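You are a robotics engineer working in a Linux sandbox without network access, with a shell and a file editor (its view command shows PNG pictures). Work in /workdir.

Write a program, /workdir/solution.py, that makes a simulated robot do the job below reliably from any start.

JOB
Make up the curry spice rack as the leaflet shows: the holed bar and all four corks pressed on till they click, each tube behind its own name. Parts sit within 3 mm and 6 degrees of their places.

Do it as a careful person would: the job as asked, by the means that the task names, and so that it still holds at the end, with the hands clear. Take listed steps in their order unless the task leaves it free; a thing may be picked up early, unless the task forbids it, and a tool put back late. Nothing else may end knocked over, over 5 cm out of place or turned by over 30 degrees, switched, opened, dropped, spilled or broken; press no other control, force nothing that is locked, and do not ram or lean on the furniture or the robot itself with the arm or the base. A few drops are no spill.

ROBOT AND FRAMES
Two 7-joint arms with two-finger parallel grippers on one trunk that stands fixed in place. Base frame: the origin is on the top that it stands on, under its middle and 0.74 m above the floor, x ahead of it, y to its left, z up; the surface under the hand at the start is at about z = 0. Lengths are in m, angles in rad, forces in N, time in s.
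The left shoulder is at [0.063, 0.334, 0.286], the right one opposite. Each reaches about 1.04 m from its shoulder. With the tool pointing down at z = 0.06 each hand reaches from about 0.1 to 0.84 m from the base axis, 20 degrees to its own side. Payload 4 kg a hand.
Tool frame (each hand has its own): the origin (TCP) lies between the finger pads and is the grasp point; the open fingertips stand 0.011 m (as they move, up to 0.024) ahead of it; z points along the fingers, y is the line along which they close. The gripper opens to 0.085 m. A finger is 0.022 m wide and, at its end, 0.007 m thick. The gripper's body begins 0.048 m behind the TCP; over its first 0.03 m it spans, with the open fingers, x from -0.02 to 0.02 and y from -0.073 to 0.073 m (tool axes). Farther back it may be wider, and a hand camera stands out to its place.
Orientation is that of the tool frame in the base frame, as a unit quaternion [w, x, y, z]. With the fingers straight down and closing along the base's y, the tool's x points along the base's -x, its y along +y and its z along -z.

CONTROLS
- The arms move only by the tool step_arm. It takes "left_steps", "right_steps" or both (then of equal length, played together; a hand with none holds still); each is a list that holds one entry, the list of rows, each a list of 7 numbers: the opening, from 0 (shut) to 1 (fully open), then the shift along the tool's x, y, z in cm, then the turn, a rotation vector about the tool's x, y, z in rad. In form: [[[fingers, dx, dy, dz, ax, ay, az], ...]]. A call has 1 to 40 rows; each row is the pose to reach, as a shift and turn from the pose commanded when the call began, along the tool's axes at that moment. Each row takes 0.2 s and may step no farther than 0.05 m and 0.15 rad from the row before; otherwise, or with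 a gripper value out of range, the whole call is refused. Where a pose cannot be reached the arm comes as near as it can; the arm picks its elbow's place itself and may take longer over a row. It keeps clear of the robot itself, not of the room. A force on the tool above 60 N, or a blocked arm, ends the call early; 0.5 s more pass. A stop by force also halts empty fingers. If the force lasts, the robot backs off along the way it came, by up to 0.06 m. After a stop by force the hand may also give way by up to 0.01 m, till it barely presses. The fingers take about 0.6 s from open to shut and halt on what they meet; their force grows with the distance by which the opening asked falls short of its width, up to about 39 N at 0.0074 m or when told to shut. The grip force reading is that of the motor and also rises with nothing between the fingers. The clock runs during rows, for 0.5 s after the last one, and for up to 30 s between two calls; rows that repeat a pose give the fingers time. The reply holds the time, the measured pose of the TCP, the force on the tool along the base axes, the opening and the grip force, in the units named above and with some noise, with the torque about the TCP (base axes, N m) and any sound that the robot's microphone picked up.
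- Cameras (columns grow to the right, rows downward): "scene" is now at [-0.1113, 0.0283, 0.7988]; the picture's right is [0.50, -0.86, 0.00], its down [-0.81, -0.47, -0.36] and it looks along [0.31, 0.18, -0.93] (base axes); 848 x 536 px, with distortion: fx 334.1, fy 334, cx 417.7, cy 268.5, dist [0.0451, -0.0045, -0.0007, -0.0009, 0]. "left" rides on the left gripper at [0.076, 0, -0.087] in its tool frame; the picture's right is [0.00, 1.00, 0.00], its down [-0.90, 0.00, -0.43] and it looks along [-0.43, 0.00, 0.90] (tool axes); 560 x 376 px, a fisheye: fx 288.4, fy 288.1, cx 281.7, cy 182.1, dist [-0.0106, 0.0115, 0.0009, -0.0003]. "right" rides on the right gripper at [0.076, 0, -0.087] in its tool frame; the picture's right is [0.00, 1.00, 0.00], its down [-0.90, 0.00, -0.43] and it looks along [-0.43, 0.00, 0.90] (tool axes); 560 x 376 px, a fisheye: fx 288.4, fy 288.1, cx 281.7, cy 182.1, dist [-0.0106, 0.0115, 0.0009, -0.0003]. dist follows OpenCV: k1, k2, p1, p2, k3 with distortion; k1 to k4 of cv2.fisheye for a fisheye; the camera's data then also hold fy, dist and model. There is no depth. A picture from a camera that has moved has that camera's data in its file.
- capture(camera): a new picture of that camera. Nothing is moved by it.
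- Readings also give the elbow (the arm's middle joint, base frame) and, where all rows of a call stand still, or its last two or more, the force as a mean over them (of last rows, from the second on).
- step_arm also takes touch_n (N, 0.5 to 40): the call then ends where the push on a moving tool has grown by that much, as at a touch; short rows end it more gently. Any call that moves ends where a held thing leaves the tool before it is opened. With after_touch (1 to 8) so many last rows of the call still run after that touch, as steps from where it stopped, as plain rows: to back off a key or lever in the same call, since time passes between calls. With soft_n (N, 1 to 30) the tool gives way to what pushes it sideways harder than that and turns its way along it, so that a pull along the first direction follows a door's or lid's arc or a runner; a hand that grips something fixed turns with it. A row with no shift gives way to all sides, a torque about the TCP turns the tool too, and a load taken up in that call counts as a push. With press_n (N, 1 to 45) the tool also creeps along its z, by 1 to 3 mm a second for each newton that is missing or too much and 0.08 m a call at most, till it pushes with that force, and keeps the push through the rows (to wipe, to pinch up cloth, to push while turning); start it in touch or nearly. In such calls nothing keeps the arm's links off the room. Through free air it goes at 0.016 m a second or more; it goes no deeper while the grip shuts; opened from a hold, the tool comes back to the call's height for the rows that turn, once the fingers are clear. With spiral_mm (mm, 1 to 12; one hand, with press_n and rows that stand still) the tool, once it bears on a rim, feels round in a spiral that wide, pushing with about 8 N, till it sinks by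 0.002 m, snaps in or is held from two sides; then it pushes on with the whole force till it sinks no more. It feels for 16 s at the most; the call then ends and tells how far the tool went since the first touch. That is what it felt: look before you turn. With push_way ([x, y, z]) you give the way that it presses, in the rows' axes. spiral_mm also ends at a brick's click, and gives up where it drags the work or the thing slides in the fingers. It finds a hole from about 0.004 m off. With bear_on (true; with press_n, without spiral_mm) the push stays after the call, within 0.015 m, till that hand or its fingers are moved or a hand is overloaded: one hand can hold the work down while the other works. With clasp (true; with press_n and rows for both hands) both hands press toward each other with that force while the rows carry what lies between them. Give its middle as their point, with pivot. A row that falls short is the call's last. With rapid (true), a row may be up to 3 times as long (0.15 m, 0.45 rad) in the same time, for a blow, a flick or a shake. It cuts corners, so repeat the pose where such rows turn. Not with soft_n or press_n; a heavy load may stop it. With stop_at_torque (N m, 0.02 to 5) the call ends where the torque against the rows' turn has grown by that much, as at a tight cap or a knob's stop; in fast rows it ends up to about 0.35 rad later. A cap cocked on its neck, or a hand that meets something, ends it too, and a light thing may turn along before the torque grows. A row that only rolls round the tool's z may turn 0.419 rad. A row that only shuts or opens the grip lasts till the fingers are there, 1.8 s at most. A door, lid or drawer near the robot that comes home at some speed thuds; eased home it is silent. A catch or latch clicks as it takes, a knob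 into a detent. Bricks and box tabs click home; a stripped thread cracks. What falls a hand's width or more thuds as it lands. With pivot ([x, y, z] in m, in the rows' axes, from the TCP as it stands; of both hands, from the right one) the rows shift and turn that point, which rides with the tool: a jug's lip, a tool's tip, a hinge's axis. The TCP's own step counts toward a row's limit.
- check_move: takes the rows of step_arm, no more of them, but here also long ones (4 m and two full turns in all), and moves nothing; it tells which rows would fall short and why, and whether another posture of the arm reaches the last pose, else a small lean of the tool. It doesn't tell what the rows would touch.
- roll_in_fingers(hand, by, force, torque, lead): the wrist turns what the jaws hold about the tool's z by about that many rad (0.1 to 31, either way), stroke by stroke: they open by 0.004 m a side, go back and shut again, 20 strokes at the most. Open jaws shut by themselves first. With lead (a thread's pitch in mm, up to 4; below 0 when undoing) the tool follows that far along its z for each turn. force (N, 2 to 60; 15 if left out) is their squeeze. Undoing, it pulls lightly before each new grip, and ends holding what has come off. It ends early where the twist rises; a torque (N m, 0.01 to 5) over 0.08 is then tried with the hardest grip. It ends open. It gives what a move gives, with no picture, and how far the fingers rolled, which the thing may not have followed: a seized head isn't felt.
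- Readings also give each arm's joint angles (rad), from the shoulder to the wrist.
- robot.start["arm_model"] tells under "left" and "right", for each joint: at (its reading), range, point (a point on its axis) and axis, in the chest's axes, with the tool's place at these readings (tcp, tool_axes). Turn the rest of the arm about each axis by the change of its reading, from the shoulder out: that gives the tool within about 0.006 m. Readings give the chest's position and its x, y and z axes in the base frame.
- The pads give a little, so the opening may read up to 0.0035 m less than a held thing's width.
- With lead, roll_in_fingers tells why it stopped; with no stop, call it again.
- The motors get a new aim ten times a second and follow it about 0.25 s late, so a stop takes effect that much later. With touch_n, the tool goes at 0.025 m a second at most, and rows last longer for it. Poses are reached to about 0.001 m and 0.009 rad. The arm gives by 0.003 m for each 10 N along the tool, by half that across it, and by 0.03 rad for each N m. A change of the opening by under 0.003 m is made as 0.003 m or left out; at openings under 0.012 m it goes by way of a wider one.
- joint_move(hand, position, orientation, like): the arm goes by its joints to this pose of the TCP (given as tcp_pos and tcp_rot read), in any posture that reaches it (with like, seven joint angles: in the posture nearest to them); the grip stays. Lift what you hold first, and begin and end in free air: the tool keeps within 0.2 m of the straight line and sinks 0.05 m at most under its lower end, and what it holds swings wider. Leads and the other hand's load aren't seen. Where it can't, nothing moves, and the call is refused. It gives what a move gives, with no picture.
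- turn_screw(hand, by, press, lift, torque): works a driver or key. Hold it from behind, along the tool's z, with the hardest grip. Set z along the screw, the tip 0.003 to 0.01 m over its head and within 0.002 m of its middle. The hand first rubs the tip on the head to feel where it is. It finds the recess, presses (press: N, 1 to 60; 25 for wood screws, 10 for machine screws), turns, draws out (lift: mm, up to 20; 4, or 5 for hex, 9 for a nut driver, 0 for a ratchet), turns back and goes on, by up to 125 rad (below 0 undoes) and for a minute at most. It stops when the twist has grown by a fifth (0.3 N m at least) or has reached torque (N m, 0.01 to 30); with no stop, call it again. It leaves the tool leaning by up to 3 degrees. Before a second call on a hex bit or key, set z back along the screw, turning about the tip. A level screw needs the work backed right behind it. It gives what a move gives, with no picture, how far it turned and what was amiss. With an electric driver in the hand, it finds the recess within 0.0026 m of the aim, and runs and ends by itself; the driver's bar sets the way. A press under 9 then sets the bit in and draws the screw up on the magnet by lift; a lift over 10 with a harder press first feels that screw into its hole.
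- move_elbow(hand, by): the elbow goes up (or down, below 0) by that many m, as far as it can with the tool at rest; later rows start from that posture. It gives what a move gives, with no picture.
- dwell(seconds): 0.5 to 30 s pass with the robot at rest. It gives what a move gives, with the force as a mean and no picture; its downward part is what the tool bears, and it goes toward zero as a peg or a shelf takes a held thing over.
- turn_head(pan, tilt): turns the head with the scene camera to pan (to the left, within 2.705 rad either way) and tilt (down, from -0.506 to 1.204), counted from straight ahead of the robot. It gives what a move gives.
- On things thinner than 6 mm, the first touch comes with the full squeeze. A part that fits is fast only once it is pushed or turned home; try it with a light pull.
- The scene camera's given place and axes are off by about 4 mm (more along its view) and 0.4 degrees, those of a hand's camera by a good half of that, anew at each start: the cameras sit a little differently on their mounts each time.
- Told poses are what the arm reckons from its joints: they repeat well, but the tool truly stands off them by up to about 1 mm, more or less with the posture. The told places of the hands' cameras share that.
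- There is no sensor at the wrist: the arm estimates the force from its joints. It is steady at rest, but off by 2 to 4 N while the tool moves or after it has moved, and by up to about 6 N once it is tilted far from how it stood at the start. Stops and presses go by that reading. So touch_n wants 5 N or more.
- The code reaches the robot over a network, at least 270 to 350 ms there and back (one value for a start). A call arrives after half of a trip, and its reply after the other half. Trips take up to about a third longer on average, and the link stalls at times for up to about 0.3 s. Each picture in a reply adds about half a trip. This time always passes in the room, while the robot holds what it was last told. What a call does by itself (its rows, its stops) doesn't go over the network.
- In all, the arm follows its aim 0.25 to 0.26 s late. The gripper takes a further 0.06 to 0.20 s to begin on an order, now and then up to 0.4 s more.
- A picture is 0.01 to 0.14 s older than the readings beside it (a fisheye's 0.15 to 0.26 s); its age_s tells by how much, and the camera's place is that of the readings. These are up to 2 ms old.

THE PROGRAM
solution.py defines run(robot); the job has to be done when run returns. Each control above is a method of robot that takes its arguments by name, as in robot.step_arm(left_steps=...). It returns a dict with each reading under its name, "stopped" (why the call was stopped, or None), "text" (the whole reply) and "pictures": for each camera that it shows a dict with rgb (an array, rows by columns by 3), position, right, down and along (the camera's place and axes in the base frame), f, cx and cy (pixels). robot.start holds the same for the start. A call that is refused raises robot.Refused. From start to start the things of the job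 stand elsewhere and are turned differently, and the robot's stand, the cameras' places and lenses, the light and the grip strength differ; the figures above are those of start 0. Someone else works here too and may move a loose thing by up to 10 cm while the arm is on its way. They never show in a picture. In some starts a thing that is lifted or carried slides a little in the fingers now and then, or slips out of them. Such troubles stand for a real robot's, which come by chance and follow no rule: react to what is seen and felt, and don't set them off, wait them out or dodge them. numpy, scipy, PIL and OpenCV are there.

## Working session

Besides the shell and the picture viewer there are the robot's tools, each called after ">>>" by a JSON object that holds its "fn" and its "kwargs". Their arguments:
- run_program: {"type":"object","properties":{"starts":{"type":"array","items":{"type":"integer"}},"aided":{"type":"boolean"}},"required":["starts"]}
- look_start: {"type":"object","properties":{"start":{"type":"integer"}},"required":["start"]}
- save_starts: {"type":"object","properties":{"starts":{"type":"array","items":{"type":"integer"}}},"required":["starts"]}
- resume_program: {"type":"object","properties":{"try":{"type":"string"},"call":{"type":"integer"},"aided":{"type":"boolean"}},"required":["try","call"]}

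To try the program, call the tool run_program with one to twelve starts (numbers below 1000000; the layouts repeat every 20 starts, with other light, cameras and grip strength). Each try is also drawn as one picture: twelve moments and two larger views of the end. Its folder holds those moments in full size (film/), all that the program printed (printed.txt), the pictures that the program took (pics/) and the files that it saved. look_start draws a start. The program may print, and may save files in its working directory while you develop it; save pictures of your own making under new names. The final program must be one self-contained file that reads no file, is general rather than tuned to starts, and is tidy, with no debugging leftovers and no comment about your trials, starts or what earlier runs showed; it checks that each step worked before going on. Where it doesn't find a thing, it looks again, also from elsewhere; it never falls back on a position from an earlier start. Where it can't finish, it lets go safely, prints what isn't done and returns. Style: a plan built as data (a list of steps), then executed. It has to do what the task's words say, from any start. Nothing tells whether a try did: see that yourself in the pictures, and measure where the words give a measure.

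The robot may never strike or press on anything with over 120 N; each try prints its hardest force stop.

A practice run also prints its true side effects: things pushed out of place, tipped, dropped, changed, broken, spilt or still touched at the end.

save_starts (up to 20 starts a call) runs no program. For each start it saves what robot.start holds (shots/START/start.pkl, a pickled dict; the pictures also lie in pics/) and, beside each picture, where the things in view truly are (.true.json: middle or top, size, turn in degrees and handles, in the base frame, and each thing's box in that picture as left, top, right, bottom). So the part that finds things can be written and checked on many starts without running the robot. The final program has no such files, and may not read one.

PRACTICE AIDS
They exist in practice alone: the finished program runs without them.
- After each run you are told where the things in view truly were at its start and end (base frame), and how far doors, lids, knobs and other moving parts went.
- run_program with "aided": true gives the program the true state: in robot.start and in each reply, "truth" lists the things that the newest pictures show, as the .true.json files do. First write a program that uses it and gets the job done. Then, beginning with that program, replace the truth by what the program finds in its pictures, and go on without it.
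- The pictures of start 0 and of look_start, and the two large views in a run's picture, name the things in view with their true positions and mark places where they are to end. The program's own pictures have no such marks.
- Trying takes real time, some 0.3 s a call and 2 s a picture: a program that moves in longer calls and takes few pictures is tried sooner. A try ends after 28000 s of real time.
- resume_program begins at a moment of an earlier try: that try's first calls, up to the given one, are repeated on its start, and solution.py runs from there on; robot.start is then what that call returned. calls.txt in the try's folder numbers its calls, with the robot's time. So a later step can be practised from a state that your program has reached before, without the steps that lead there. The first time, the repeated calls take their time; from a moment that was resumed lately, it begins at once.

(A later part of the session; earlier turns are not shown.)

```bash
cd /workdir && cat dev/p4_world.py dev/p5_rig.py
```

```text
# ---------------------------------------------------------------- what is where

WORK_AREA = np.array([(-0.12, -0.62), (0.72, 0.68)])
MOVED_AT_MOST = 0.13
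ON_TABLE = (0.01, 0.01, 0, 0, 0, 0.1)
ROUND_ON_TABLE = (0.01, 0.01, 0, 0, 0, 0)
ON_SEAT = (0.0005, 0.0005, 0.0005, 0.003, 0.003, 0.003)
ANYHOW = (0.01, 0.01, 0.01, 0.3, 0.3, 0.3)
ANY_TURN = np.arange(-36, 36) * PI / 36
HALF_TURN = np.arange(-18, 18) * PI / 36
ON_SIDE, ON_EDGE, OVER = frame(pitch=PI / 2), twist((0, 0, 0, PI / 2, 0, 0)), frame(pitch=PI)
BAR_OVER = shifted(OVER, BAR_HEIGHT * UP)
GOOD_MATCH = 0.55
# How a kind of thing is sought: its shape and usual pose, the yaws to try, how it may be off,
# and the least product of colour score and edge match that is taken for it. A part that can
# fall also has a colour, and other ways to rest on the table.
Kind = namedtuple("Kind", "shape pose turns freedom least colour rests", defaults=(None, ()))
KINDS = {
    "leaflet": Kind(LEAFLET, frame(pitch=LEAFLET_LEAN), np.arange(-15, 16) * 0.04, ON_TABLE, 0.30),
    "rack": Kind(RACK, frame(), ANY_TURN, ON_TABLE, 0.35),
    "block": Kind(BLOCK, frame(yaw=-PI / 2), HALF_TURN, ON_TABLE, 0.40),
    "tin": Kind(TIN, frame(), [0.0], ROUND_ON_TABLE, 0.33),
    "bar": Kind(BAR, frame(), HALF_TURN, ON_TABLE, 0.50, "brown", [ON_EDGE]),
    "cork": Kind(CORK, frame(), [0.0], ROUND_ON_TABLE, 0.52, "spice",
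                 [ON_SIDE, frame(pitch=1.2), OVER]),
    **{spice: Kind(TUBES[spice], frame(), [0.0], ROUND_ON_TABLE, 0.40, spice, [ON_SIDE])
       for spice in SPICES}}
STOCK = {"leaflet": 1, "rack": 1, "block": 1, "bar": 1, "cork": 4, **dict.fromkeys(SPICES, 1)}


class Table:
    """The things on the table, as far as they have been seen."""

    def __init__(self, hands):
        self.fixed = [Thing("stand", CAMERA_STAND, frame())] + [
            Thing("arm", ARM_FOOT, frame((*hand.shoulder[:2], 0))) for hand in hands]
        self.things = []

    def named(self, name):
        return [thing for thing in self.things if thing.name == name]

    def loose(self):
        return [thing for thing in self.things if thing.holder is None]

    def missing(self):
        return {name for name, count in STOCK.items()
                if sum(not thing.doubtful for thing in self.named(name)) < count}

    def family(self, thing):
        """The thing and all that sits on it."""
        return [thing] + [part for other in self.things if other.holder is thing
                          for part in self.family(other)]

    def others(self, parts):
        return [thing for thing in self.fixed + self.things if thing not in parts]

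    def sure_others(self, parts):
        return [thing for thing in self.others(parts) if not thing.doubtful]

    def forget(self, thing):
        parts = self.family(thing)
        self.things = [other for other in self.things if other not in parts]

    def clearance(self, points, ignored=(), most=0.05):
        """How near the points come to any thing."""
        gap = most
        for thing in self.others(ignored):
            near = norm(points - thing.place, axis=1) < size_of(thing.shape) + gap
            if near.any():
                gap = min(gap, thing.distance(points[near]))
        return gap

    def free_places(self, part):
        """Some places with room for a part, near the middle where both hands reach."""
        room = min(size_of(part.shape) + 0.06, 0.13)
        places = sorted(np.array(grid(np.arange(6, 16) * 0.03, np.arange(-11, 12) * 0.03, 0.02)),
                        key=lambda place: 0.06 * norm(place[:2] - (0.3, 0))
                        - self.clearance(place[None], [part], room))
        chosen = []
        for place in places:
            if all(norm(place - other) > 0.07 for other in chosen):
                chosen.append(place)
        return chosen[:4]

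    def refine(self, view, thing):
        """Measures a thing that is about where it was. Tells whether its edges were met."""
        parts, before = self.family(thing), thing.local
        match = fit([view], parts, self.sure_others(parts), KINDS[thing.name].freedom)
        log('refine', thing, match, before)  # DEV
        if match < GOOD_MATCH:
            thing.local = before
        return match >= GOOD_MATCH

    def seek(self, view, thing, within=None, freedom=None):
        """Seeks a thing near its last place, or all over. Tells whether it was found."""
        kind, parts, before = KINDS[thing.name], self.family(thing), thing.local
        others = self.sure_others(parts)
        area = WORK_AREA if within is None else thing.place[:2] + [[-within], [within]]
        reaches = (3, 2, 2) if view.gripper is None else (8, 5, 3, 2)
        best, best_pose = kind.least, before
        for score, pose in search(view, parts, others, area, kind.turns, 5):
            if score > best:
                thing.local = pose
                match = fit([view], parts, others, freedom or kind.freedom, reaches=reaches)
                if score * match > best:
                    best, best_pose = score * match, thing.local
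        thing.local = best_pose
        log('seek', thing, best, before)  # DEV
        return best_pose is not before

    def measure(self, view, thing):
        return self.refine(view, thing) or self.seek(view, thing, MOVED_AT_MOST)

    def is_gone(self, view, thing):
        """Whether the bare table shows where the thing should be."""
        points = np.vstack([apply(thing.pose, spots) for colour, spots in thing.shape.spots.items()
                            if colour not in ("table", "shade", "dim")])
        points = points[view.shows(points, self.others(self.family(thing)))]
        return len(points) > 3 and sample(view.colours["table"], view.project(points)).mean() > 0.4

    def recheck(self, view, thing):
        """Follows a thing that has been moved; doubts one that should show and doesn't."""
        points = thing.edges(view.eye)[0]
        if view.shows(points, self.others(self.family(thing))).mean() < 0.5:
            return
        before = thing.local
        if not self.measure(view, thing):
            thing.doubtful = self.is_gone(view, thing)
        elif view.gripper is None and norm(thing.place - before[:3, 3]) < 0.01:
            thing.local = before

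    def take_stock(self, view):
        """Brings the table up to date with a picture. Gives the things that are new."""
        for thing in self.loose():
            if not thing.doubtful:
                self.recheck(view, thing)
            if thing.doubtful and not KINDS[thing.name].colour:
                thing.doubtful = not self.seek(view, thing)
        known = list(self.things)
        for name in ("leaflet", "rack", "block", "bar", "cork"):
            while len(self.named(name)) < STOCK[name] and self.discover(view, name):
                pass
        return [thing for thing in self.loose() if thing not in known]

    def add(self, name, place=(0, 0, 0)):
        self.things.append(Thing(name, KINDS[name].shape, shifted(KINDS[name].pose, place)))
        return self.things[-1]

    def discover(self, view, name):
        """Seeks one more thing of a kind. Tells whether there was one."""
        thing = self.add(name)
        if name == "block":
            self.things += [Thing(spice, TUBES["spice"], frame((x, 0, BLOCK_FLOOR)), thing)
                            for spice, x in zip(SPICES, BLOCK_X)]
        found = self.seek(view, thing) and (name != "block" or self.name_tubes(view, thing))
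        if not found:
            self.forget(thing)
        return found

    def name_tubes(self, view, block):
        """Names the tubes in the block by the colours of their spices, if these are clear."""
        tubes = self.family(block)[1:]
        body = [(x, y, z) for z in (0.032, 0.04, 0.048, 0.056, SPICE_HEIGHT)
                for x, y, _ in circle(TUBE_RADIUS * (0.5 if z == SPICE_HEIGHT else 1), z)]
        suits = {}
        for tube, spice in itertools.product(tubes, SPICES):
            points = apply(tube.pose, body)
            pixels = view.project(points[view.shows(points, self.others([]), tube)])
            suits[tube, spice] = sample(view.colours[spice], pixels).sum() / (len(pixels) + 1)
        ranked = sorted((-sum(suits[pair] for pair in zip(tubes, order)), order)
                        for order in itertools.permutations(tube.name for tube in tubes))
        log('tubes', ranked[:2])  # DEV
        if len(tubes) > 1 and ranked[1][0] - ranked[0][0] < 0.2:
            return False
        for tube, spice in zip(tubes, ranked[0][1]):
            tube.name, tube.shape = spice, TUBES[spice]
        return True

    def patches(self, view, name):
        """The places on the table that have a part's colour and no known thing, the best first."""
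        kind, covered = KINDS[name], view.covered(self.sure_others([]))
        mask = ((view.colours[kind.colour] > 0.5) & ~covered).astype(np.uint8)
        cell = 0.003
        nx, ny = ((WORK_AREA[1] - WORK_AREA[0]) / cell).astype(int)
        ground = np.full((nx, ny, 3), 0.012)
        ground[..., :2] = WORK_AREA[0] + np.moveaxis(np.indices((nx, ny)), 0, -1) * cell
        pixels = view.project(ground)
        mask = cv2.morphologyEx(sample(mask, pixels), cv2.MORPH_OPEN, np.ones((3, 3)))
        bare = sample(np.maximum(view.colours["table"], 0.7 * covered, dtype=np.float32), pixels)
        count, labels = cv2.connectedComponents(mask)
        found = []
        for label in range(1, count):
            patch = (labels == label).astype(np.uint8)
            around = cv2.dilate(patch, np.ones((13, 13))) > cv2.dilate(patch, np.ones((7, 7)))
            if 20 < patch.sum() < 2000 and bare[around].mean() > 0.6:
                found.append((min(patch.sum(), 80) * bare[around].mean(), ground[patch > 0].mean(0)))
        return [place for _, place in sorted(found, key=lambda pair: -pair[0])]

    def seated_match(self, views, part, seat):
        """How well the pictures show the part on a seat."""
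        double = Thing(part.name, part.shape, seat.pose)
        match = fit(views, [double], self.sure_others([part]), ON_SEAT, reaches=(4, 3, 2))
        log('  seat', double, match, seat.pose)  # DEV
        return match * (norm(double.place - seat.place) < 0.004)

    def rings_show(self, views, bar):
        """Whether the face of the bar that is taken for its top has the brass rings."""
        strengths = [0.0]
        for view in views:
            match = EdgeMatch(view, [bar], self.sure_others([bar]), 3)
            radii = norm(abs(match.points[:, :2]) - (POST_X[1], 0), axis=1)
            strengths.extend((match.met() * match.weights)[abs(radii - RING_RADIUS) < 0.001])
        log('rings', np.mean(strengths), len(strengths))  # DEV
        return np.mean(strengths) > 0.35

    def locate(self, views, part, seats=()):
        """Finds how a part lies near its place, or on one of the seats. Tells whether it did."""
        kind, others, before = KINDS[part.name], self.sure_others([part]), part.local
        cloud = Cloud(views, part, kind.colour, others, part.middle)
        findings = [(GOOD_MATCH, before, None)]
        for rest in [kind.pose, *kind.rests, None]:
            for score, pose in cloud.guesses(12 if rest is None else 4, rest):
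                if score < 0.2:
                    continue
                part.local = pose @ BAR_OVER if part.name == "bar" and pose[2, 2] < 0 else pose
                match = fit(views, [part], others, ANYHOW if rest is None else ON_TABLE,
                            reaches=(8, 6, 4, 3, 2))
                hull = np.vstack(part.hulls(0.003))
                gap = self.clearance(hull, [thing for thing in self.things if thing not in others])
                log('  guess', part, match, pose, f'score {score:.2f} gap {gap:.4f}', rest is None)  # DEV
                twin = any(thing.name == part.name and thing.distance(hull) < -0.003
                           for thing in others)
                if (min(gap, hull[:, 2].min()) > -0.015 and not twin
                        and (rest is not None or gap < 0.02)):
                    findings.append((match - 0.06 * (rest is None), part.local, None))
        findings += [(self.seated_match(views, part, seat) + 0.05, seat.local, seat.holder)
                     for seat in seats]
        _, part.local, part.holder = max(findings, key=lambda finding: finding[0])
        found = part.local is not before
        if found and part.name == "bar" and not self.rings_show(views, part):
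            part.local, part.holder = part.pose @ BAR_OVER, None
        log('locate', part, _, before)  # DEV
        return found


# ---------------------------------------------------------------- getting about and looking

TRAVEL_HEIGHT = 0.20
HEAD_POSES = ((0.0, 1.15), (0.45, 1.0), (-0.45, 1.0))
# Roll of the hand, its height, and how far short of the rack it stands.
CALIBRATION_VIEWS = ((-1.9, 0.24, 0.0), (-0.8, 0.14, -0.02), (0.3, 0.19, 0.05),
                     (1.2, 0.14, 0.0), (2.2, 0.20, -0.04))
SWEEP_PLACES = ((0.15, 0.0), (0.12, 0.14), (0.30, 0.08), (0.42, 0.15), (0.36, 0.34),
                (0.25, 0.50), (0.55, 0.38))


def arc(hand, start, end, height):
    """Waypoints up from the start, round the shoulder at a height, and down to the end."""
    first, last = hand.polar(start), hand.polar(end)
    first[2], last[2] = max(first[2], height), max(last[2], height)
    change = abs(last - first)
    count = int(max(change[0] / 0.25, change[3] / 0.5, change[4] / 0.25)) + 1
    return [hand.from_polar(values) for values in np.linspace(first, last, count + 1)] + [end]


class Rig:
    """The robot at the table: moves that keep clear of the things, and pictures of them."""

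    def __init__(self, robot):
        self.robot = robot
        self.hands = [Hand(robot, name) for name in ("left", "right")]
        self.table = Table(self.hands)
        self.head, self.scene_shift = None, np.zeros(3)

    def gap(self, hand, tool):
        """How near the hand at a pose, and what it holds, come to any thing."""
        return self.table.clearance(apply(tool, hand.points()), [hand.load])

    def way(self, hand, target):
        """Waypoints to a pose, over all that stands in the way."""
        for height in np.arange(0.11 if hand.load else TRAVEL_HEIGHT, 0.42, 0.03):
            way = arc(hand, hand.aim, target, height)
            poses = [p for a, b in zip(way[:-2], way[1:-1]) for p in between(a, b, 0.02)]
            if all(min(self.gap(hand, pose), self.gap(hand, shifted(pose, -0.02 * UP))) > 0.012
                   for pose in poses):
                break
        return way

    def travel(self, hand, target):
        self.park_all(but=hand)
        hand.follow(self.way(hand, target))

    def park_all(self, but=None):
        for hand in self.hands:
            if hand is not but and not hand.is_at(hand.parking, 0.03):
                way = self.way(hand, hand.parking)
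                if hand.can_follow(way):
                    hand.follow(way)
                if abs(hand.joints[2]) > 0.6 or not hand.is_at(hand.parking, 0.03):
                    hand.unwind()

    def hand_view(self, hand, place, roll, height, short=0.0):
        """A hand's picture of a place, from the nearest pose that is clear and within reach."""
        self.park_all(but=hand)
        x, y = np.subtract(place[:2], hand.shoulder[:2])
        for z in height + np.arange(10) * 0.03:
            tool = hand.from_polar((np.arctan2(y, x), np.hypot(x, y), z, roll, 0))
            values = hand.polar(tool @ frame((short, 0, 0)))
            values[1] = np.clip(values[1], 0.25, 0.62)
            tool = hand.from_polar(values)
            if (self.table.clearance(apply(tool, hand_points(MAX_OPENING))) > 0.03
                    and hand.can_follow(self.way(hand, tool))):
                self.travel(hand, tool)
                if hand.opening < MAX_OPENING:
                    hand.set_fingers(MAX_OPENING)
                break
        return hand.look()

    def scene_view(self, head=HEAD_POSES[0]):
        self.park_all()
        if head != self.head:
            self.robot.turn_head(pan=head[0], tilt=head[1])
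            self.head = head
        view = View(self.robot.capture(camera="scene")["pictures"]["scene"])
        view.told = shifted(view.told, self.scene_shift)
        return view

    def views(self):
        """Ever more pictures of the table: from the head, then from the hands."""
        for head in HEAD_POSES:
            yield self.scene_view(head)
        for hand, (x, y) in itertools.product(self.hands, SWEEP_PLACES):
            yield self.hand_view(hand, (x, hand.side * y), hand.side * 1.2, 0.22)

    def close_views(self, part):
        """Pictures of a part's place from three sides."""
        hand = min(self.hands, key=lambda h: abs(norm((part.middle - h.shoulder)[:2]) - 0.4))
        height = 0.08 + size_of(part.shape)
        return [self.hand_view(hand, part.middle, roll, height) for roll in (-1.9, 0, 1.9)]

    def calibrate_hand(self, hand, rack):
        sightings, flat = {}, rack.local
        for roll, height, short in CALIBRATION_VIEWS:
            view = self.hand_view(hand, rack.place, roll, height, short)
            if self.table.seek(view, rack, 0.03, (0.01, 0.01, 0.005, 0, 0, 0.1)):
                sightings[view] = rack.local
            rack.local = flat
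        if len(sightings) < len(CALIBRATION_VIEWS) - 1:
            raise Setback("the rack is no longer where it was")
        mount, match = fit_mount(sightings, [rack], self.table.others([rack]))
        log('mount', (mount[:3, 3] * 1000).round(2), (turn_of(mount) * 1000).round(1), len(sightings))  # DEV
        log('calib', rack, match, flat)  # DEV
        if match < 0.65 or norm(mount[:2, 3]) > 0.008:
            rack.local = flat
            raise Setback("the pictures of the rack don't agree")
        hand.mount = mount

    def calibrate_scene(self, rack):
        """Shifts what the scene camera sees onto what the hands have measured."""
        measured = rack.local
        if self.table.seek(self.scene_view(), rack, 0.025):
            self.scene_shift = measured[:3, 3] - rack.place
            for thing in self.table.loose():
                thing.local = shifted(thing.local, self.scene_shift)
            rack.local = measured
```

```bash
cd /workdir && grep -vE "guess|refine (tin|leaflet|block|rack|cork|bar)|CHECK" runs/016_start21/log.txt | cut -c1-190 | awk '/DROPPED|injected/{f=1} f' | head -90
```

```text
[89 181s] STOPPED injected drop at row 1 of 24: the held thing left the tool
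[90 183s] once the turmeric slipped out of the fingers
[90 183s] SETBACK the turmeric slipped out of the fingers
[93 188s] DROPPED turmeric [([0.359, -0.207, 0.063], 0)]
[93 188s] seek tin q=0.41 at [0.66  0.604 0.06 ] d=[7.6 5.9 0. ] r=[0. 0. 0.]
[93 188s] seek tin q=0.33 at [0.652 0.484 0.06 ] d=[0. 0. 0.] r=[0. 0. 0.]
[103 209s]   seat turmeric q=0.31 at [0.296 0.017 0.07 ] d=[-0.2  0.1  0.2] r=[-0.  0. -0.] ERR [-63.4 224.3   6.7] yaw 50.1 tilt 0/0.0
[103 209s]   seat turmeric q=0.74 at [ 0.359 -0.206  0.063] d=[0.9 0.3 0.4] r=[0.1 0.1 0. ] ERR [-0.2  0.6 -0.1] yaw -9.9 tilt 0/0.1
[103 209s] locate turmeric q=0.79 at [ 0.358 -0.207  0.062] d=[-332.1  206.9    4.9] r=[-0.1 -0.3 99.9] ERR [-0.9  0.4 -0.5] yaw -9.9 tilt 0/0.0
[106 222s] grasp right 1.44 [0.39 0.32 0.11 0.61 0.  ] [ 0.97  0.42  0.12 -2.07  0.  ]
[109 228s] tubes [(np.float32(-1.6463883), ('chilli', 'cardamom', 'turmeric', 'cumin')), (np.float32(-1.2698681), ('chilli', 'cardamom', 'cumin', 'turmeric'))]
[111 230s] tubes [(np.float32(-1.5485654), ('chilli', 'cardamom', 'turmeric', 'cumin')), (np.float32(-1.3674119), ('chilli', 'cardamom', 'cumin', 'turmeric'))]
[118 244s] held turmeric q=0.89 at [ 0.258 -0.028  0.164] d=[ 0.  -0.1 -0.7] r=[-0.2  0.3  0. ] ERR [-0.9  0.7 -0.1] yaw -11.0 tilt 1/0.6 [0.89 0.79 0.6  0.61 0.49 0.45 0.49 0.52 0.52 0.51 0
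[120 246s] held turmeric q=0.93 at [ 0.257 -0.03   0.161] d=[ 0.4 -0.3 -0.6] r=[-0.2  0.4  0. ] ERR [-0.9  0.6  0.3] yaw -11.0 tilt 1/0.7 [0.93 0.82 0.58 0.57 0.52 0.46 0.47 0.46 0.53 0.53 0
[122 256s] short 0.5 True [ 0.3  0.5 -0.3]
[125 259s]   seat turmeric q=0.81 at [0.294 0.017 0.07 ] d=[-0.6  0.5  0.5] r=[-0.1  0.1  0. ] ERR [-0.8  0.2 -0. ] yaw -10.6 tilt 0/0.1
[125 259s] STEP put the cardamom tube behind its name
[128 268s] seek tin q=0.42 at [0.653 0.598 0.06 ] d=[ 0.5 -0.1  0. ] r=[0. 0. 0.]
[128 268s] seek tin q=0.33 at [0.652 0.484 0.06 ] d=[0. 0. 0.] r=[0. 0. 0.]
[128 268s] grasp right 2.15 [0.52 0.35 0.11 0.48 0.  ] [ 1.23  0.44  0.12 -2.32  0.  ]
[131 276s] tubes [(np.float32(-1.1121476), ('chilli', 'cardamom', 'cumin')), (np.float32(-0.5435646), ('chilli', 'cumin', 'cardamom'))]
[133 278s] tubes [(np.float32(-1.0341513), ('chilli', 'cardamom', 'cumin')), (np.float32(-0.50061065), ('chilli', 'cumin', 'cardamom'))]
[139 291s] STOPPED injected drop at row 5 of 22: the held thing left the tool
[140 293s] once the cardamom slipped out of the fingers
[140 293s] SETBACK the cardamom slipped out of the fingers
[143 300s] DROPPED cardamom [([0.262, -0.079, 0.013], 90)]
[143 300s] seek tin q=0.49 at [ 0.649 -0.274  0.06 ] d=[-0.4  0.2  0. ] r=[0. 0. 0.]
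[143 300s] seek tin q=0.41 at [0.66  0.604 0.06 ] d=[7.6 5.9 0. ] r=[0. 0. 0.]
[143 300s] seek tin q=0.34 at [0.652 0.484 0.06 ] d=[-0.1  0.   0. ] r=[0. 0. 0.]
[153 320s]   seat cardamom q=0.23 at [0.207 0.089 0.07 ] d=[-0.4 -0.3  0.3] r=[-0.  0.  0.] ERR [-55.4 168.   56.8] yaw 5.4 tilt 90/0.0
[153 320s]   seat cardamom q=0.23 at [ 0.367 -0.156  0.063] d=[-0.1 -0.1  0.1] r=[ 0.   0.1 -0. ] ERR [105.3 -76.9  49.6] yaw -54.9 tilt 90/0.1
[153 320s] locate cardamom q=0.83 at [ 0.262 -0.079  0.012] d=[-61.5  53.2  12.4] r=[ 5.7 90.1 -6. ] ERR [-0.4  0.1 -0.5] yaw -89.2 tilt 90/90.0
[167 358s]   seat cardamom q=0.28 at [0.208 0.09  0.07 ] d=[0.5 0.2 0.2] r=[0. 0. 0.] ERR [-54.4 168.5  56.7] yaw 5.4 tilt 90/0.0
[167 358s]   seat cardamom q=0.17 at [ 0.368 -0.156  0.063] d=[0.5 0.2 0. ] r=[-0.  0.  0.] ERR [105.8 -76.6  49.5] yaw -54.9 tilt 90/0.0
[167 358s] locate cardamom q=0.75 at [ 0.263 -0.078  0.012] d=[ 1.1  0.5 -1.8] r=[ -1.7  -1.3 111.8] ERR [ 0.6  0.7 -0.5] yaw 86.2 tilt 90/88.2
[170 373s] grasp left 0.13 [-1.12  0.46  0.03 -0.83  0.  ] [-1.31  0.47  0.03  0.14  0.  ]
[184 415s] seek tin q=0.47 at [0.647 0.593 0.06 ] d=[-5.  -5.4  0. ] r=[0. 0. 0.]
[184 415s] seek tin q=0.34 at [0.652 0.484 0.06 ] d=[-0.1  0.   0. ] r=[0. 0. 0.]
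[195 440s]   seat cardamom q=0.30 at [0.208 0.089 0.069] d=[ 0.5 -0.2 -0.1] r=[-0.  -0.1 -0. ] ERR [ 27.7 212.1  56.4] yaw -39.6 tilt 90/0.1
[195 440s] locate cardamom q=0.70 at [ 0.181 -0.123  0.012] d=[ 0.1 -2.   0.2] r=[   1.6    1.5 -112. ] ERR [ 0.7  0.2 -0.5] yaw -89.9 tilt 90/90.0
[198 455s] grasp left 7.6 [-1.39  0.66  0.03  0.22  0.64] [-0.74  0.47  0.07 -1.48 -0.93]
[199 455s] grasp left 7.65 [-1.39  0.68  0.03  0.22  0.64] [-0.74  0.47  0.09 -1.48 -0.93]
[200 455s] grasp left 0.1 [-1.31  0.47  0.03  0.14  0.  ] [-1.31  0.47  0.03  0.14  0.  ]
[215 496s] seek tin q=0.33 at [0.652 0.484 0.06 ] d=[-0.1  0.1  0. ] r=[0. 0. 0.]
[226 521s]   seat cardamom q=0.25 at [0.208 0.089 0.07 ] d=[ 0.6 -0.   0. ] r=[-0.  0. -0.] ERR [ 21.6 209.3  57.5] yaw -39.6 tilt 90/0.0
[226 521s] locate cardamom q=0.75 at [ 0.187 -0.12   0.012] d=[ 6.4 -0.2 -0.3] r=[-0.2 -0.2  0.1] ERR [1.1 0.2 0.5] yaw -89.9 tilt 90/90.0
[229 536s] grasp left 7.55 [-1.38  0.66  0.03  0.21  0.64] [-0.74  0.47  0.07 -1.48 -0.93]
[230 536s] grasp left 7.59 [-1.38  0.67  0.03  0.21  0.64] [-0.74  0.47  0.09 -1.48 -0.93]
[231 536s] grasp left 0.06 [-1.3   0.47  0.03  0.13  0.  ] [-1.31  0.47  0.03  0.14  0.  ]
[246 578s] seek tin q=0.47 at [0.647 0.593 0.06 ] d=[-5.1 -5.5  0. ] r=[0. 0. 0.]
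[246 578s] seek tin q=0.35 at [0.612 0.48  0.06 ] d=[-40.1  -4.    0. ] r=[0. 0. 0.]
[257 603s]   seat cardamom q=0.29 at [0.208 0.089 0.069] d=[ 0.5  0.  -0.2] r=[-0. -0. -0.] ERR [ 27.5 209.3  57.3] yaw -39.6 tilt 90/0.0
[257 603s] locate cardamom q=0.72 at [ 0.18  -0.12   0.012] d=[ 0.1 -0.1  0.2] r=[-0.3 -0.   0.2] ERR [ 0.4 -0.1  0.5] yaw -89.9 tilt 90/90.0
[260 619s] grasp left 7.6 [-1.39  0.66  0.03  0.22  0.64] [-0.74  0.47  0.07 -1.48 -0.93]
[261 619s] grasp left 7.66 [-1.39  0.67  0.03  0.22  0.64] [-0.74  0.47  0.09 -1.48 -0.93]
[262 619s] grasp left 0.09 [-1.31  0.47  0.03  0.14  0.  ] [-1.31  0.47  0.03  0.14  0.  ]
[277 660s] seek tin q=0.47 at [0.647 0.593 0.06 ] d=[-5.2 -5.5  0. ] r=[0. 0. 0.]
[277 660s] seek tin q=0.33 at [0.613 0.476 0.06 ] d=[ 1.6 -4.2  0. ] r=[0. 0. 0.]
[288 685s]   seat cardamom q=0.28 at [0.208 0.089 0.069] d=[ 0.6 -0.2 -0.3] r=[-0. -0. -0.] ERR [ 28.6 209.1  57.2] yaw -39.6 tilt 90/0.0
[288 685s] locate cardamom q=0.60 at [ 0.179 -0.096  0.012] d=[  0.8 -91.3  -0.1] r=[179.9   0.3   0.3] ERR [ 0.4 23.6  0.5] yaw -89.7 tilt 90/90.0
[291 701s] grasp left 0.02 [-1.28  0.41  0.03  0.11  0.  ] [-1.29  0.43  0.03  0.12  0.  ]
[301 728s] SETBACK no hand can take the cardamom as it lies
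[304 737s] seek tin q=0.49 at [ 0.65  -0.274  0.06 ] d=[-0.  -0.1  0. ] r=[0. 0. 0.]
[304 737s] seek tin q=0.44 at [0.646 0.593 0.06 ] d=[-5.6 -5.   0. ] r=[0. 0. 0.]
[304 737s] seek tin q=0.33 at [0.612 0.48  0.06 ] d=[0. 0. 0.] r=[0. 0. 0.]
[315 763s]   seat cardamom q=0.31 at [0.208 0.089 0.07 ] d=[0.5 0.  0. ] r=[-0. -0. -0.] ERR [ 27.6 233.4  57.5] yaw -38.6 tilt 90/0.0
[315 763s] locate cardamom q=0.69 at [ 0.18  -0.144  0.012] d=[ 0.4 90.5  0.1] r=[-179.5    0.4   -0.1] ERR [ 0.5 -0.4  0.5] yaw -89.4 tilt 90/90.0
[318 778s] grasp left 0.13 [-1.32  0.49  0.03  0.15  0.  ] [-1.31  0.47  0.03  0.14  0.  ]
[333 819s] seek tin q=0.43 at [0.647 0.593 0.06 ] d=[-5.1 -5.3  0. ] r=[0. 0. 0.]
[333 819s] seek tin q=0.33 at [0.612 0.48  0.06 ] d=[0. 0. 0.] r=[0. 0. 0.]
[344 844s]   seat cardamom q=0.31 at [0.208 0.089 0.069] d=[ 0.6 -0.1 -0.2] r=[-0. -0. -0.] ERR [ 27.6 209.2  57.3] yaw -39.6 tilt 90/0.0
[344 844s] locate cardamom q=0.71 at [ 0.18  -0.121  0.012] d=[-0.1 -1.1 -0.3] r=[-0.4 -0.2  0.1] ERR [ 0.4 -0.7  0.5] yaw -89.7 tilt 90/90.0
[347 860s] grasp left 7.58 [-1.39  0.66  0.03  0.22  0.64] [-0.74  0.47  0.07 -1.48 -0.93]
[348 860s] grasp left 7.63 [-1.39  0.67  0.03  0.22  0.64] [-0.74  0.47  0.09 -1.48 -0.93]
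[349 860s] grasp left 0.09 [-1.31  0.47  0.03  0.15  0.  ] [-1.31  0.47  0.03  0.14  0.  ]
[364 903s] seek tin q=0.47 at [0.647 0.593 0.06 ] d=[-4.8 -5.4  0. ] r=[0. 0. 0.]
[364 903s] seek tin q=0.35 at [0.652 0.484 0.06 ] d=[40.2  4.1  0. ] r=[0. 0. 0.]
[375 928s]   seat cardamom q=0.29 at [0.207 0.089 0.069] d=[ 0.3 -0.1 -0.1] r=[-0. -0. -0.] ERR [ 27.4 209.3  57.4] yaw -39.6 tilt 90/0.0
[375 928s] locate cardamom q=0.67 at [ 0.181 -0.12   0.012] d=[ 0.4 -0.5  0.2] r=[-0.2  0.  -0.2] ERR [ 0.6 -0.3  0.5] yaw -89.6 tilt 90/90.0
[378 944s] grasp left 7.57 [-1.39  0.66  0.03  0.22  0.64] [-0.74  0.47  0.07 -1.48 -0.93]
[379 944s] grasp left 7.61 [-1.39  0.67  0.03  0.22  0.64] [-0.74  0.47  0.09 -1.48 -0.93]
[380 944s] grasp left 0.09 [-1.31  0.47  0.03  0.15  0.  ] [-1.31  0.47  0.03  0.14  0.  ]
[395 986s] seek tin q=0.44 at [0.647 0.593 0.06 ] d=[-5.2 -5.5  0. ] r=[0. 0. 0.]
[395 986s] seek tin q=0.33 at [0.652 0.484 0.06 ] d=[0. 0. 0.] r=[0. 0. 0.]
[406 1011s]   seat cardamom q=0.28 at [0.208 0.089 0.069] d=[ 0.7 -0.  -0.1] r=[-0. -0. -0.] ERR [ 27.8 209.3  57.4] yaw -39.6 tilt 90/0.0
[406 1011s] locate cardamom q=0.72 at [ 0.181 -0.12   0.012] d=[ 0.9 -0.   0.2] r=[ 0.2  0.  -0. ] ERR [ 1.  -0.   0.5] yaw 89.9 tilt 90/90.0
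[409 1026s] grasp left 7.6 [-1.39  0.66  0.03  0.21  0.64] [-0.74  0.47  0.07 -1.48 -0.93]
[410 1026s] grasp left 7.66 [-1.39  0.67  0.03  0.22  0.64] [-0.74  0.47  0.09 -1.48 -0.93]
[411 1026s] grasp left 0.09 [-1.31  0.47  0.03  0.14  0.  ] [-1.31  0.47  0.03  0.14  0.  ]
[426 1068s] seek tin q=0.40 at [0.659 0.604 0.06 ] d=[7.4 5.9 0. ] r=[0. 0. 0.]
```

```bash
cd /workdir && grep -E "locate|grasp|SETBACK|DROPPED|STEP|short|HEARD" runs/016_start22/log.txt | cut -c1-150 | awk '/DROPPED|injected/{f=1} f' | head -70; echo; grep -E "locate|grasp|SETBACK|DROPPED|STEP|short|HEARD|CHECK" runs/016_start26/log.txt | cut -c1-230 | awk '/DROPPED|injected/{f=1} f' | head -14
```

```text
[93 190s] DROPPED turmeric [([0.424, 0.033, 0.013], 90)]
[103 212s] locate turmeric q=0.81 at [0.423 0.032 0.012] d=[ 30.9 -25.5  12.4] r=[-63.2  72.8  62.9] ERR [-1.  -1.  -0.5] yaw 89.6 tilt 90/90.0
[112 236s] locate turmeric q=0.74 at [0.401 0.032 0.012] d=[92.7  3.  -0. ] r=[-179.9   -0.     0. ] ERR [-23.2  -1.2  -0.5] yaw 89.5 tilt 90/90.0
[114 247s] grasp left 0.2 [-0.75  0.44  0.03  1.17  0.  ] [-1.32  0.51  0.03 -0.38  0.  ]
[139 318s] locate turmeric q=0.71 at [ 0.171 -0.202  0.012] d=[47.7 78.8  0.2] r=[179.7   0.3  -0.2] ERR [-0.3 -0.5 -0.5] yaw -89.7 tilt 90/90.0
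[143 334s] grasp left 1.37 [-1.3   0.51  0.03 -0.39 -0.16] [-1.27  0.49  0.03 -0.42 -0.16]
[169 402s] locate turmeric q=0.75 at [ 0.18  -0.182  0.012] d=[-0.7 -0.9 -0.3] r=[-0.3 -0.3 -0. ] ERR [-1.3 -0.6  0.5] yaw -89.8 tilt 90/90.0
[172 417s] grasp left 0.29 [-1.34  0.53  0.03 -0.35  0.  ] [-1.34  0.53  0.03  0.17  0.  ]
[199 489s] locate turmeric q=0.57 at [ 0.18  -0.156  0.012] d=[ -0.5 -90.5   0.2] r=[-180.    -0.3    0.3] ERR [-0.7 23.2  0.5] yaw 90.0 tilt 90/90.0
[202 504s] grasp right 6.95 [ 1.26  0.39  0.03 -0.09  0.64] [ 0.05  0.35  0.07  2.16 -0.93]
[208 519s] SETBACK the fingers didn't close on the turmeric
[221 550s] locate turmeric q=0.70 at [ 0.113 -0.218  0.012] d=[-56.5  51.7  -0. ] r=[-169.1   -0.     0. ] ERR [-1.1 -1.  -0.5] yaw -89.9 tilt 90/90.0
[230 573s] locate turmeric q=0.74 at [ 0.113 -0.218  0.015] d=[-0.2 -0.6 -4.7] r=[ -8.5  -4.  132.7] ERR [-1.4 -1.1  2.2] yaw 82.0 tilt 90/82.6
[234 590s] grasp right 4.54 [ 1.27  0.27  0.03 -0.29  0.48] [ 1.19  0.32  0.04 -0.02  0.48]
[257 646s] locate turmeric q=0.72 at [ 0.174 -0.181  0.012] d=[-5.9  0.   0.2] r=[   8.6    3.7 -132.5] ERR [-0.9 -0.8 -0.5] yaw -89.8 tilt 90/90.0
[260 660s] grasp left 0.3 [-1.35  0.53  0.03  0.18  0.  ] [-1.34  0.53  0.03  0.17  0.  ]
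[286 728s] locate turmeric q=0.73 at [ 0.179 -0.18   0.012] d=[-0.6  0.2  0.2] r=[-0.1  0.1  0.1] ERR [-0.8 -1.1  0.5] yaw 89.9 tilt 90/90.0
[290 746s] grasp left 0.27 [-1.34  0.53  0.03  0.17  0.  ] [-1.34  0.53  0.03  0.17  0.  ]
[316 814s] locate turmeric q=0.59 at [ 0.18  -0.156  0.012] d=[ -0.3 -90.6   0.2] r=[-179.7   -0.3    0. ] ERR [-0.7 23.2  0.5] yaw 89.7 tilt 90/90.0
[319 828s] grasp right 6.95 [ 1.26  0.39  0.03 -0.09  0.64] [ 0.05  0.35  0.07  2.16 -0.93]
[343 891s] locate turmeric q=0.72 at [ 0.181 -0.18   0.058] d=[ 0.3 -0.1 -0.1] r=[ -0.4   0.1 154.2] ERR [-0.5 -0.2 -0.5] yaw 31.4 tilt 180/0.0
[347 907s] grasp left 1.04 [-1.34  0.52  0.11  0.77  0.  ] [-0.57  0.29  0.12 -0.6   0.  ]
[364 942s] short 69.9 True [0.1 0.7 1.2]
[369 954s] short 10.1 True [0.1 1.  2.1]
[374 963s] short 69.7 True [-0.4  1.4  1.5]
[379 971s] short 70.1 True [ 0.5 -1.1  1.1]
[384 979s] short 70.1 True [0.1 0.4 2.5]
[389 992s] short 0.3 True [-0.2  1.   0.8]
[392 995s] STEP put the cardamom tube behind its name
[395 1002s] grasp right 0.88 [0.51 0.34 0.11 1.23 0.  ] [1.   0.46 0.12 0.16 0.  ]
[407 1026s] SETBACK the cardamom slipped out of the fingers
[410 1033s] DROPPED cardamom [([0.359, -0.148, 0.088], 0)]
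[420 1054s] locate cardamom q=0.57 at [ 0.359 -0.149  0.058] d=[ -5.9 -35.4  -0.1] r=[ -0.3  -0.  -75.2] ERR [ -0.2  -0.7 -30.5] yaw -81.5 tilt 0/0.0
[423 1067s] grasp right 8.54 [ 0.49  0.4   0.11 -0.73  0.17] [ 1.01  0.51  0.12 -0.37  0.17]
[428 1076s] SETBACK things round the cardamom are no longer as they were
[441 1104s] locate cardamom q=0.76 at [ 0.359 -0.149  0.088] d=[66.  18.7 30.6] r=[  0.1  -0.  133.6] ERR [-0.2 -0.6  0.1] yaw 52.1 tilt 0/0.1
[450 1126s] locate cardamom q=0.72 at [ 0.359 -0.149  0.088] d=[-0.1 -0.2 -0.1] r=[-0.2  0.2 33.2] ERR [-0.1 -0.6 -0. ] yaw 85.3 tilt 0/0.3
[453 1140s] grasp left 0.53 [-1.01  0.56  0.14  0.89  0.  ] [-1.34  0.52  0.11  0.17  0.  ]
[478 1210s] locate cardamom q=0.80 at [ 0.18  -0.181  0.058] d=[ 0.5 -0.7 -0.1] r=[ 0.1 -0.2 28. ] ERR [-0.8 -1.1 -0.5] yaw -65.9 tilt 0/0.0
[481 1223s] grasp left 1.2 [-1.34  0.52  0.11  1.64  0.  ] [-0.84  0.37  0.12 -0.34  0.  ]
[498 1261s] short 0.7 True [0.2 0.1 2.2]
[501 1264s] STEP put a cork on the turmeric tube
[504 1272s] grasp left 0.12 [-0.37  0.39  0.04 -0.54  0.  ] [-0.57  0.29  0.15 -0.6   0.  ]
[520 1302s] short 12.5 True [ 0.  -0.3  1.5]
[525 1310s] short 13.0 True [ 0.  -0.7  1.1]
[530 1318s] short 13.2 True [-0.2 -0.9  1.5]
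[535 1327s] short 12.9 True [0.8 0.2 1.1]
[540 1335s] short 12.7 True [-0.6 -0.4  1.1]
[545 1343s] short 12.8 True [ 1.1 -0.2  0.1]
[550 1351s] short 13.5 True [0.  0.  0.4]
[555 1359s] short 13.3 True [-0.1 -0.5  1. ]
[563 1370s] short 13.2 True [0.2 0.7 0.7]
[568 1378s] short 12.9 True [-1.3 -0.6  1. ]
[573 1386s] short 12.9 True [0.6 0.2 2.1]
[578 1394s] short 13.0 True [0.  1.6 1.3]
[583 1402s] short 12.9 True [-0.1  0.   1.7]
[588 1410s] short 12.7 True [-0.6  0.1  1.3]
[593 1418s] short 13.1 True [-0.9 -0.6  1.4]
[598 1426s] short 13.2 True [ 0.4 -0.2  1.3]
[599 1427s] SETBACK the cork doesn't go onto its seat
[618 1475s] locate cork q=0.90 at [ 0.18  -0.061  0.013] d=[-0.1 -1.  -0. ] r=[  -0.2    0.  -117.1] ERR [-0.4 -0.   0. ] yaw 26.9 tilt 0/0.0
[621 1491s] grasp left 0.13 [-1.27  0.41  0.04 -0.63  0.  ] [-0.57  0.29  0.15 -0.6   0.  ]
[633 1520s] SETBACK the cork slipped out of the fingers
[636 1527s] DROPPED cork [([0.16, 0.094, 0.015], 90)]
[646 1550s] locate cork q=0.80 at [0.16  0.093 0.014] d=[-74.9 -72.4  12.8] r=[-79.3 -34.1  -6.1] ERR [-0.3 -0.7 -1.3] yaw -83.7 tilt 90/86.0
[655 1575s] locate cork q=0.83 at [0.16  0.093 0.014] d=[0.2 0.3 1.6] r=[ -4.4   2.  117.3] ERR [-0.1 -0.5 -0.6] yaw 89.1 tilt 90/90.0
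[659 1594s] grasp left 0.59 [-0.23  0.29  0.04  1.42  0.  ] [-0.57  0.29  0.15 -0.6   0.  ]
[671 1620s] SETBACK the cork slipped out of the fingers
[674 1627s] DROPPED cork [([0.425, 0.202, 0.013], 180), ([0.16, 0.094, 0.015], 90)]
[684 1649s] locate cork q=0.85 at [0.425 0.201 0.013] d=[ 65.5 -13.6  25.9] r=[104.1 146.4   0.3] ERR [-0.2 -1.1  0. ] yaw -59.4 tilt 180/180.0

[108 226s] DROPPED turmeric [([0.445, -0.044, 0.013], 90)]
[117 244s] locate turmeric q=0.83 at [ 0.427 -0.029  0.012] d=[146.9  61.2  12.4] r=[-106.9   34.   106.8] ERR [-17.6  15.1  -0.5] yaw -89.9 tilt 90/90.0
[126 266s] locate turmeric q=0.76 at [ 0.427 -0.028  0.013] d=[-0.1  0.7  2. ] r=[ 0.3  1.  62.1] ERR [-17.8  15.6   0.5] yaw 88.5 tilt 90/91.0
[129 281s] grasp left 0.66 [-0.77  0.51  0.03  0.48  0.  ] [ 0.    0.33  0.03 -0.13  0.  ]
[152 336s] locate turmeric q=0.66 at [0.411 0.318 0.012] d=[-78.6  45.6  -1.5] r=[153.9 -92.2   0.8] ERR [0.4 1.3 0.5] yaw -89.8 tilt 90/90.0
[155 347s] grasp left 0.02 [-0.06  0.37  0.03 -0.06  0.  ] [-0.03  0.35  0.03 -0.1   0.  ]
[178 396s] locate turmeric q=0.61 at [0.39  0.33  0.012] d=[ 0.8 -0.3  0.2] r=[-0.6  0.   0.1] ERR [1.2 0.7 0.5] yaw -89.6 tilt 90/90.0
[180 404s] grasp left 0.01 [-0.05  0.36  0.03 -0.07  0.  ] [-0.05  0.36  0.03 -0.08  0.  ]
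[203 453s] locate turmeric q=0.60 at [0.391 0.33  0.012] d=[ 0.1 -1.  -0.3] r=[-0.8 -0.3 -0.1] ERR [ 1.5 -0.4  0.5] yaw 89.7 tilt 90/90.0
[206 464s] grasp left 0.01 [-0.05  0.36  0.03 -0.07  0.  ] [-0.05  0.36  0.03 -0.08  0.  ]
[229 513s] locate turmeric q=0.62 at [0.391 0.33  0.012] d=[ 0.3 -0.7  0.2] r=[-0.5 -0.  -0.1] ERR [ 1.6 -0.3  0.5] yaw -89.9 tilt 90/90.0
[231 521s] grasp left 0.02 [-0.05  0.36  0.03 -0.08  0.  ] [-0.05  0.36  0.03 -0.08  0.  ]
[241 544s] SETBACK no hand can take the turmeric as it lies
[254 570s] locate turmeric q=0.65 at [0.389 0.331 0.012] d=[-0.8 -0.2  0.2] r=[-0.7  0.   0.1] ERR [1.5 0.6 0.5] yaw -89.4 tilt 90/90.0
```

```bash
cd /workdir && cat dev/p3_hand.py
```

```text
# ---------------------------------------------------------------- the arms

class Setback(Exception):
    """A step didn't go as planned, and has to be begun again after a new look."""


MAX_OPENING, EMPTY_WIDTH = 0.085, 0.0102
UPPER_ARM, FOREARM, WRIST = 0.4208, 0.3143, 0.3095
ROW_SHIFT, ROW_TURN, ROWS = 0.035, 0.13, 40
# The turn of the hand, from its camera facing the shoulder, with the most room both ways.
EASY_ROLL = 0.4
PARKED_AZIMUTH, PARKED_RADIUS, PARKED_HEIGHT = 1.3, 0.36, 0.36


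def tool_pose(position, yaw, lean=0.0):
    """The tool pointing down, its fingers leaning by lean towards the heading yaw."""
    return frame(position, yaw, PI - lean)


def lean_of(tool):
    return np.arctan2(-tool[2, 0], -tool[2, 2])


def between(start, end, step=ROW_SHIFT):
    """Poses on the straight way, a row apart; the start is left out."""
    move = np.append(end[:3, 3] - start[:3, 3], turn_of(end @ inv(start)))
    count = int(max(norm(move[:3]) / step, norm(move[3:]) / ROW_TURN)) + 1
    return [nudged(start, move * k / count) for k in range(1, count + 1)]


class Hand:
    """One arm: its readings, the pose it was last told (aim), what it holds, and its moves."""

    def __init__(self, robot, name):
        self.robot, self.name = robot, name
        self.side = 1 if name == "left" else -1
        joints = robot.start["arm_model"][name]["point"]
        self.shoulder = np.add((*joints[0][:2], joints[1][2]), robot.start["chest position"])
        self.gripper, self.load = Thing("gripper", None, None), None
        self.mount, self.opening, self.clicks = np.eye(4), MAX_OPENING, 0
        self.parking = self.from_polar(
            (self.side * PARKED_AZIMUTH, PARKED_RADIUS, PARKED_HEIGHT, 0, 0))
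        self.read(robot.start)
        self.aim = self.pose

    def read(self, reply):
        w, x, y, z = reply[self.name + "_tcp_rot"]
        self.pose = frame(reply[self.name + "_tcp_pos"])
        self.pose[:3, :3] = Rotation.from_quat([x, y, z, w]).as_matrix()
        self.width = reply[self.name + "_gripper_width"]
        self.joints = reply[self.name + "_joint angles"]
        self.force = np.array(reply[self.name + "_ft_force"])  # DEV
        self.gripper.shape, self.gripper.local = gripper_shape(self.width), self.pose

    def look(self):
        picture = self.robot.capture(camera=self.name)["pictures"][self.name]
        return View(picture, self.mount, Thing("gripper", self.gripper.shape, self.pose))

    def points(self):
        """Points all over the hand and its load, in the tool frame."""
        points = [hand_points(round(max(self.width, self.opening), 3))]
        if self.load:
            points += Thing("", self.load.shape, self.load.local).hulls(0.01)
        return np.vstack(points)

    def polar(self, tool):
        """Azimuth and radius of the wrist about the shoulder; height, roll and lean of the tool."""
        x, y, _ = apply(tool, (0, 0, -WRIST)) - self.shoulder
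        azimuth = np.arctan2(y, x)
        roll = wrap(yaw_of(tool) - azimuth - PI + self.side * EASY_ROLL)
        return np.array([azimuth, np.hypot(x, y), tool[2, 3], roll, lean_of(tool)])

    def from_polar(self, values):
        """The inverse of polar, with the radius kept within the arm's reach."""
        azimuth, radius, height, roll, lean = values
        tool = tool_pose((0, 0, height), roll + azimuth + PI - self.side * EASY_ROLL, lean)
        wrist = apply(tool, (0, 0, -WRIST)) - self.shoulder
        limits = np.sqrt(np.maximum(np.array([0.256, 0.718]) ** 2 - wrist[2] ** 2, 0.17 ** 2))
        radius = np.clip(radius, *limits)
        tool[:2, 3] = radius * np.array([np.cos(azimuth), np.sin(azimuth)]) - wrist[:2]
        return tool

    def strain(self, tool):
        """How awkward a pose is for the arm: 0 if easy, infinite if out of reach."""
        azimuth, radius, _, roll, lean = self.polar(tool)
        wrist = apply(tool, (0, 0, -WRIST)) - self.shoulder
        span = norm(wrist)
        if not 0.257 < span < 0.717 or radius < 0.17 or abs(roll) > 2.75 or abs(lean) > 1.0:
            return np.inf
        slope = np.arctan2(wrist[2], radius) - np.arccos(
            (FOREARM ** 2 + span ** 2 - UPPER_ARM ** 2) / (2 * FOREARM * span))
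        bend = np.arccos(np.clip(frame(yaw=azimuth, pitch=-slope)[:3, 0] @ tool[:3, 2], -1, 1))
        if bend > 1.9 or self.side * azimuth < -1.65:
            return np.inf
        return (ramp(span, 0.30, 0.257) + ramp(span, 0.55, 0.717) + 0.1 * abs(roll)
                + 2 * ramp(abs(roll), 2.0, 2.75) + ramp(-self.side * azimuth, 1.3, 1.65))

    def rows(self, poses):
        """The poses as rows from the aim, with turns that run on past half a circle."""
        rows, before = [], np.zeros(3)
        for pose in poses:
            step = inv(self.aim) @ pose
            turn = turn_of(step)
            if norm(turn - before) > PI:
                turn = turn * (1 - 2 * PI / norm(turn))
            rows.append([self.opening / MAX_OPENING, *(100 * step[:3, 3]), *turn])
            before = turn
        return {self.name + "_steps": [np.array(rows).tolist()]}

    def can_follow(self, poses):
        try:
            return "fall short" not in self.robot.check_move(**self.rows(poses))["text"]
        except self.robot.Refused:
            return False

    def play(self, poses, **options):
        """Goes through the poses, one to a row. Gives why it was stopped, or None."""
        for first in range(0, len(poses), ROWS):
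            batch = poses[first:first + ROWS]
            reply = self.robot.step_arm(**self.rows(batch), **options)
            self.read(reply)
            self.clicks += any(word in str(reply.get("heard")) for word in ("snap", "click"))
            self.aim = batch[-1].copy()
            if norm(self.pose[:3, 3] - self.aim[:3, 3]) > 0.0009:
                self.aim[:3, 3] = self.pose[:3, 3]
            if norm(turn_of(inv(self.aim) @ self.pose)) > 0.008:
                self.aim[:3, :3] = self.pose[:3, :3]
            if self.load and "left the tool" in str(reply["stopped"]):
                self.play([self.aim] * 4)
            if self.load and self.width < EMPTY_WIDTH:
                raise Setback(f"the {self.leave_load().name} slipped out of the fingers")
            if reply["stopped"]:
                return reply["stopped"]
            if "press_n" not in options and not self.is_at(batch[-1], 0.025):
                return "the arm fell short"
        return None

    def is_at(self, pose, within):
        return (norm(self.pose[:3, 3] - pose[:3, 3]) < within
                and norm(turn_of(inv(pose) @ self.pose)) < 0.08)

    def follow(self, waypoints, step=ROW_SHIFT):
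        """Goes through free air by straight stretches."""
        poses = [self.aim]
        for waypoint in waypoints:
            poses += between(poses[-1], waypoint, step)
        stopped = self.play(poses[1:])
        if stopped:
            raise Setback(f"the {self.name} hand didn't get through: {stopped}")

    def shift(self, by, step=0.015):
        self.follow([shifted(self.aim, by)], step)

    def feel(self, target, step=0.004, force=7.0):
        """Goes towards the target till it touches something. Tells whether it did."""
        return self.play(between(self.aim, target, step), touch_n=force) is not None

    def push(self, force, rows=4, **options):
        """Pushes straight down with a force, from where the tool touches."""
        down = (-self.aim[2, :3]).tolist()
        self.play([self.aim] * rows, press_n=force, push_way=down, **options)

    def set_fingers(self, opening):
        self.opening = opening
        self.play([self.aim])

    def leave_load(self):
        """Takes the load to be somewhere on the table below, and gives it."""
        part, self.load = self.load, None
        lowest = np.vstack(part.hulls())[:, 2].min()
        part.local, part.holder, part.doubtful = shifted(part.pose, -lowest * UP), None, True
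        return part

    def let_go(self, opening):
        self.leave_load()
        self.set_fingers(opening)

    def unwind(self):
        """Goes up and to the parking place by its joints, to have them all in mid range."""
        azimuth, radius, height, roll, lean = self.polar(self.pose)
        if height < PARKED_HEIGHT - 0.01:
            self.play(between(self.aim, self.from_polar((azimuth, radius, 0.38, roll, lean))))
        x, y, z, w = Rotation.from_matrix(self.parking[:3, :3]).as_quat().tolist()
        self.read(self.robot.joint_move(
            hand=self.name, position=self.parking[:3, 3].tolist(), orientation=[w, x, y, z],
            like=[-PARKED_AZIMUTH, 0.1, 0.0, 1.6, 0.0, 1.45, EASY_ROLL]))
        self.aim = self.pose
```

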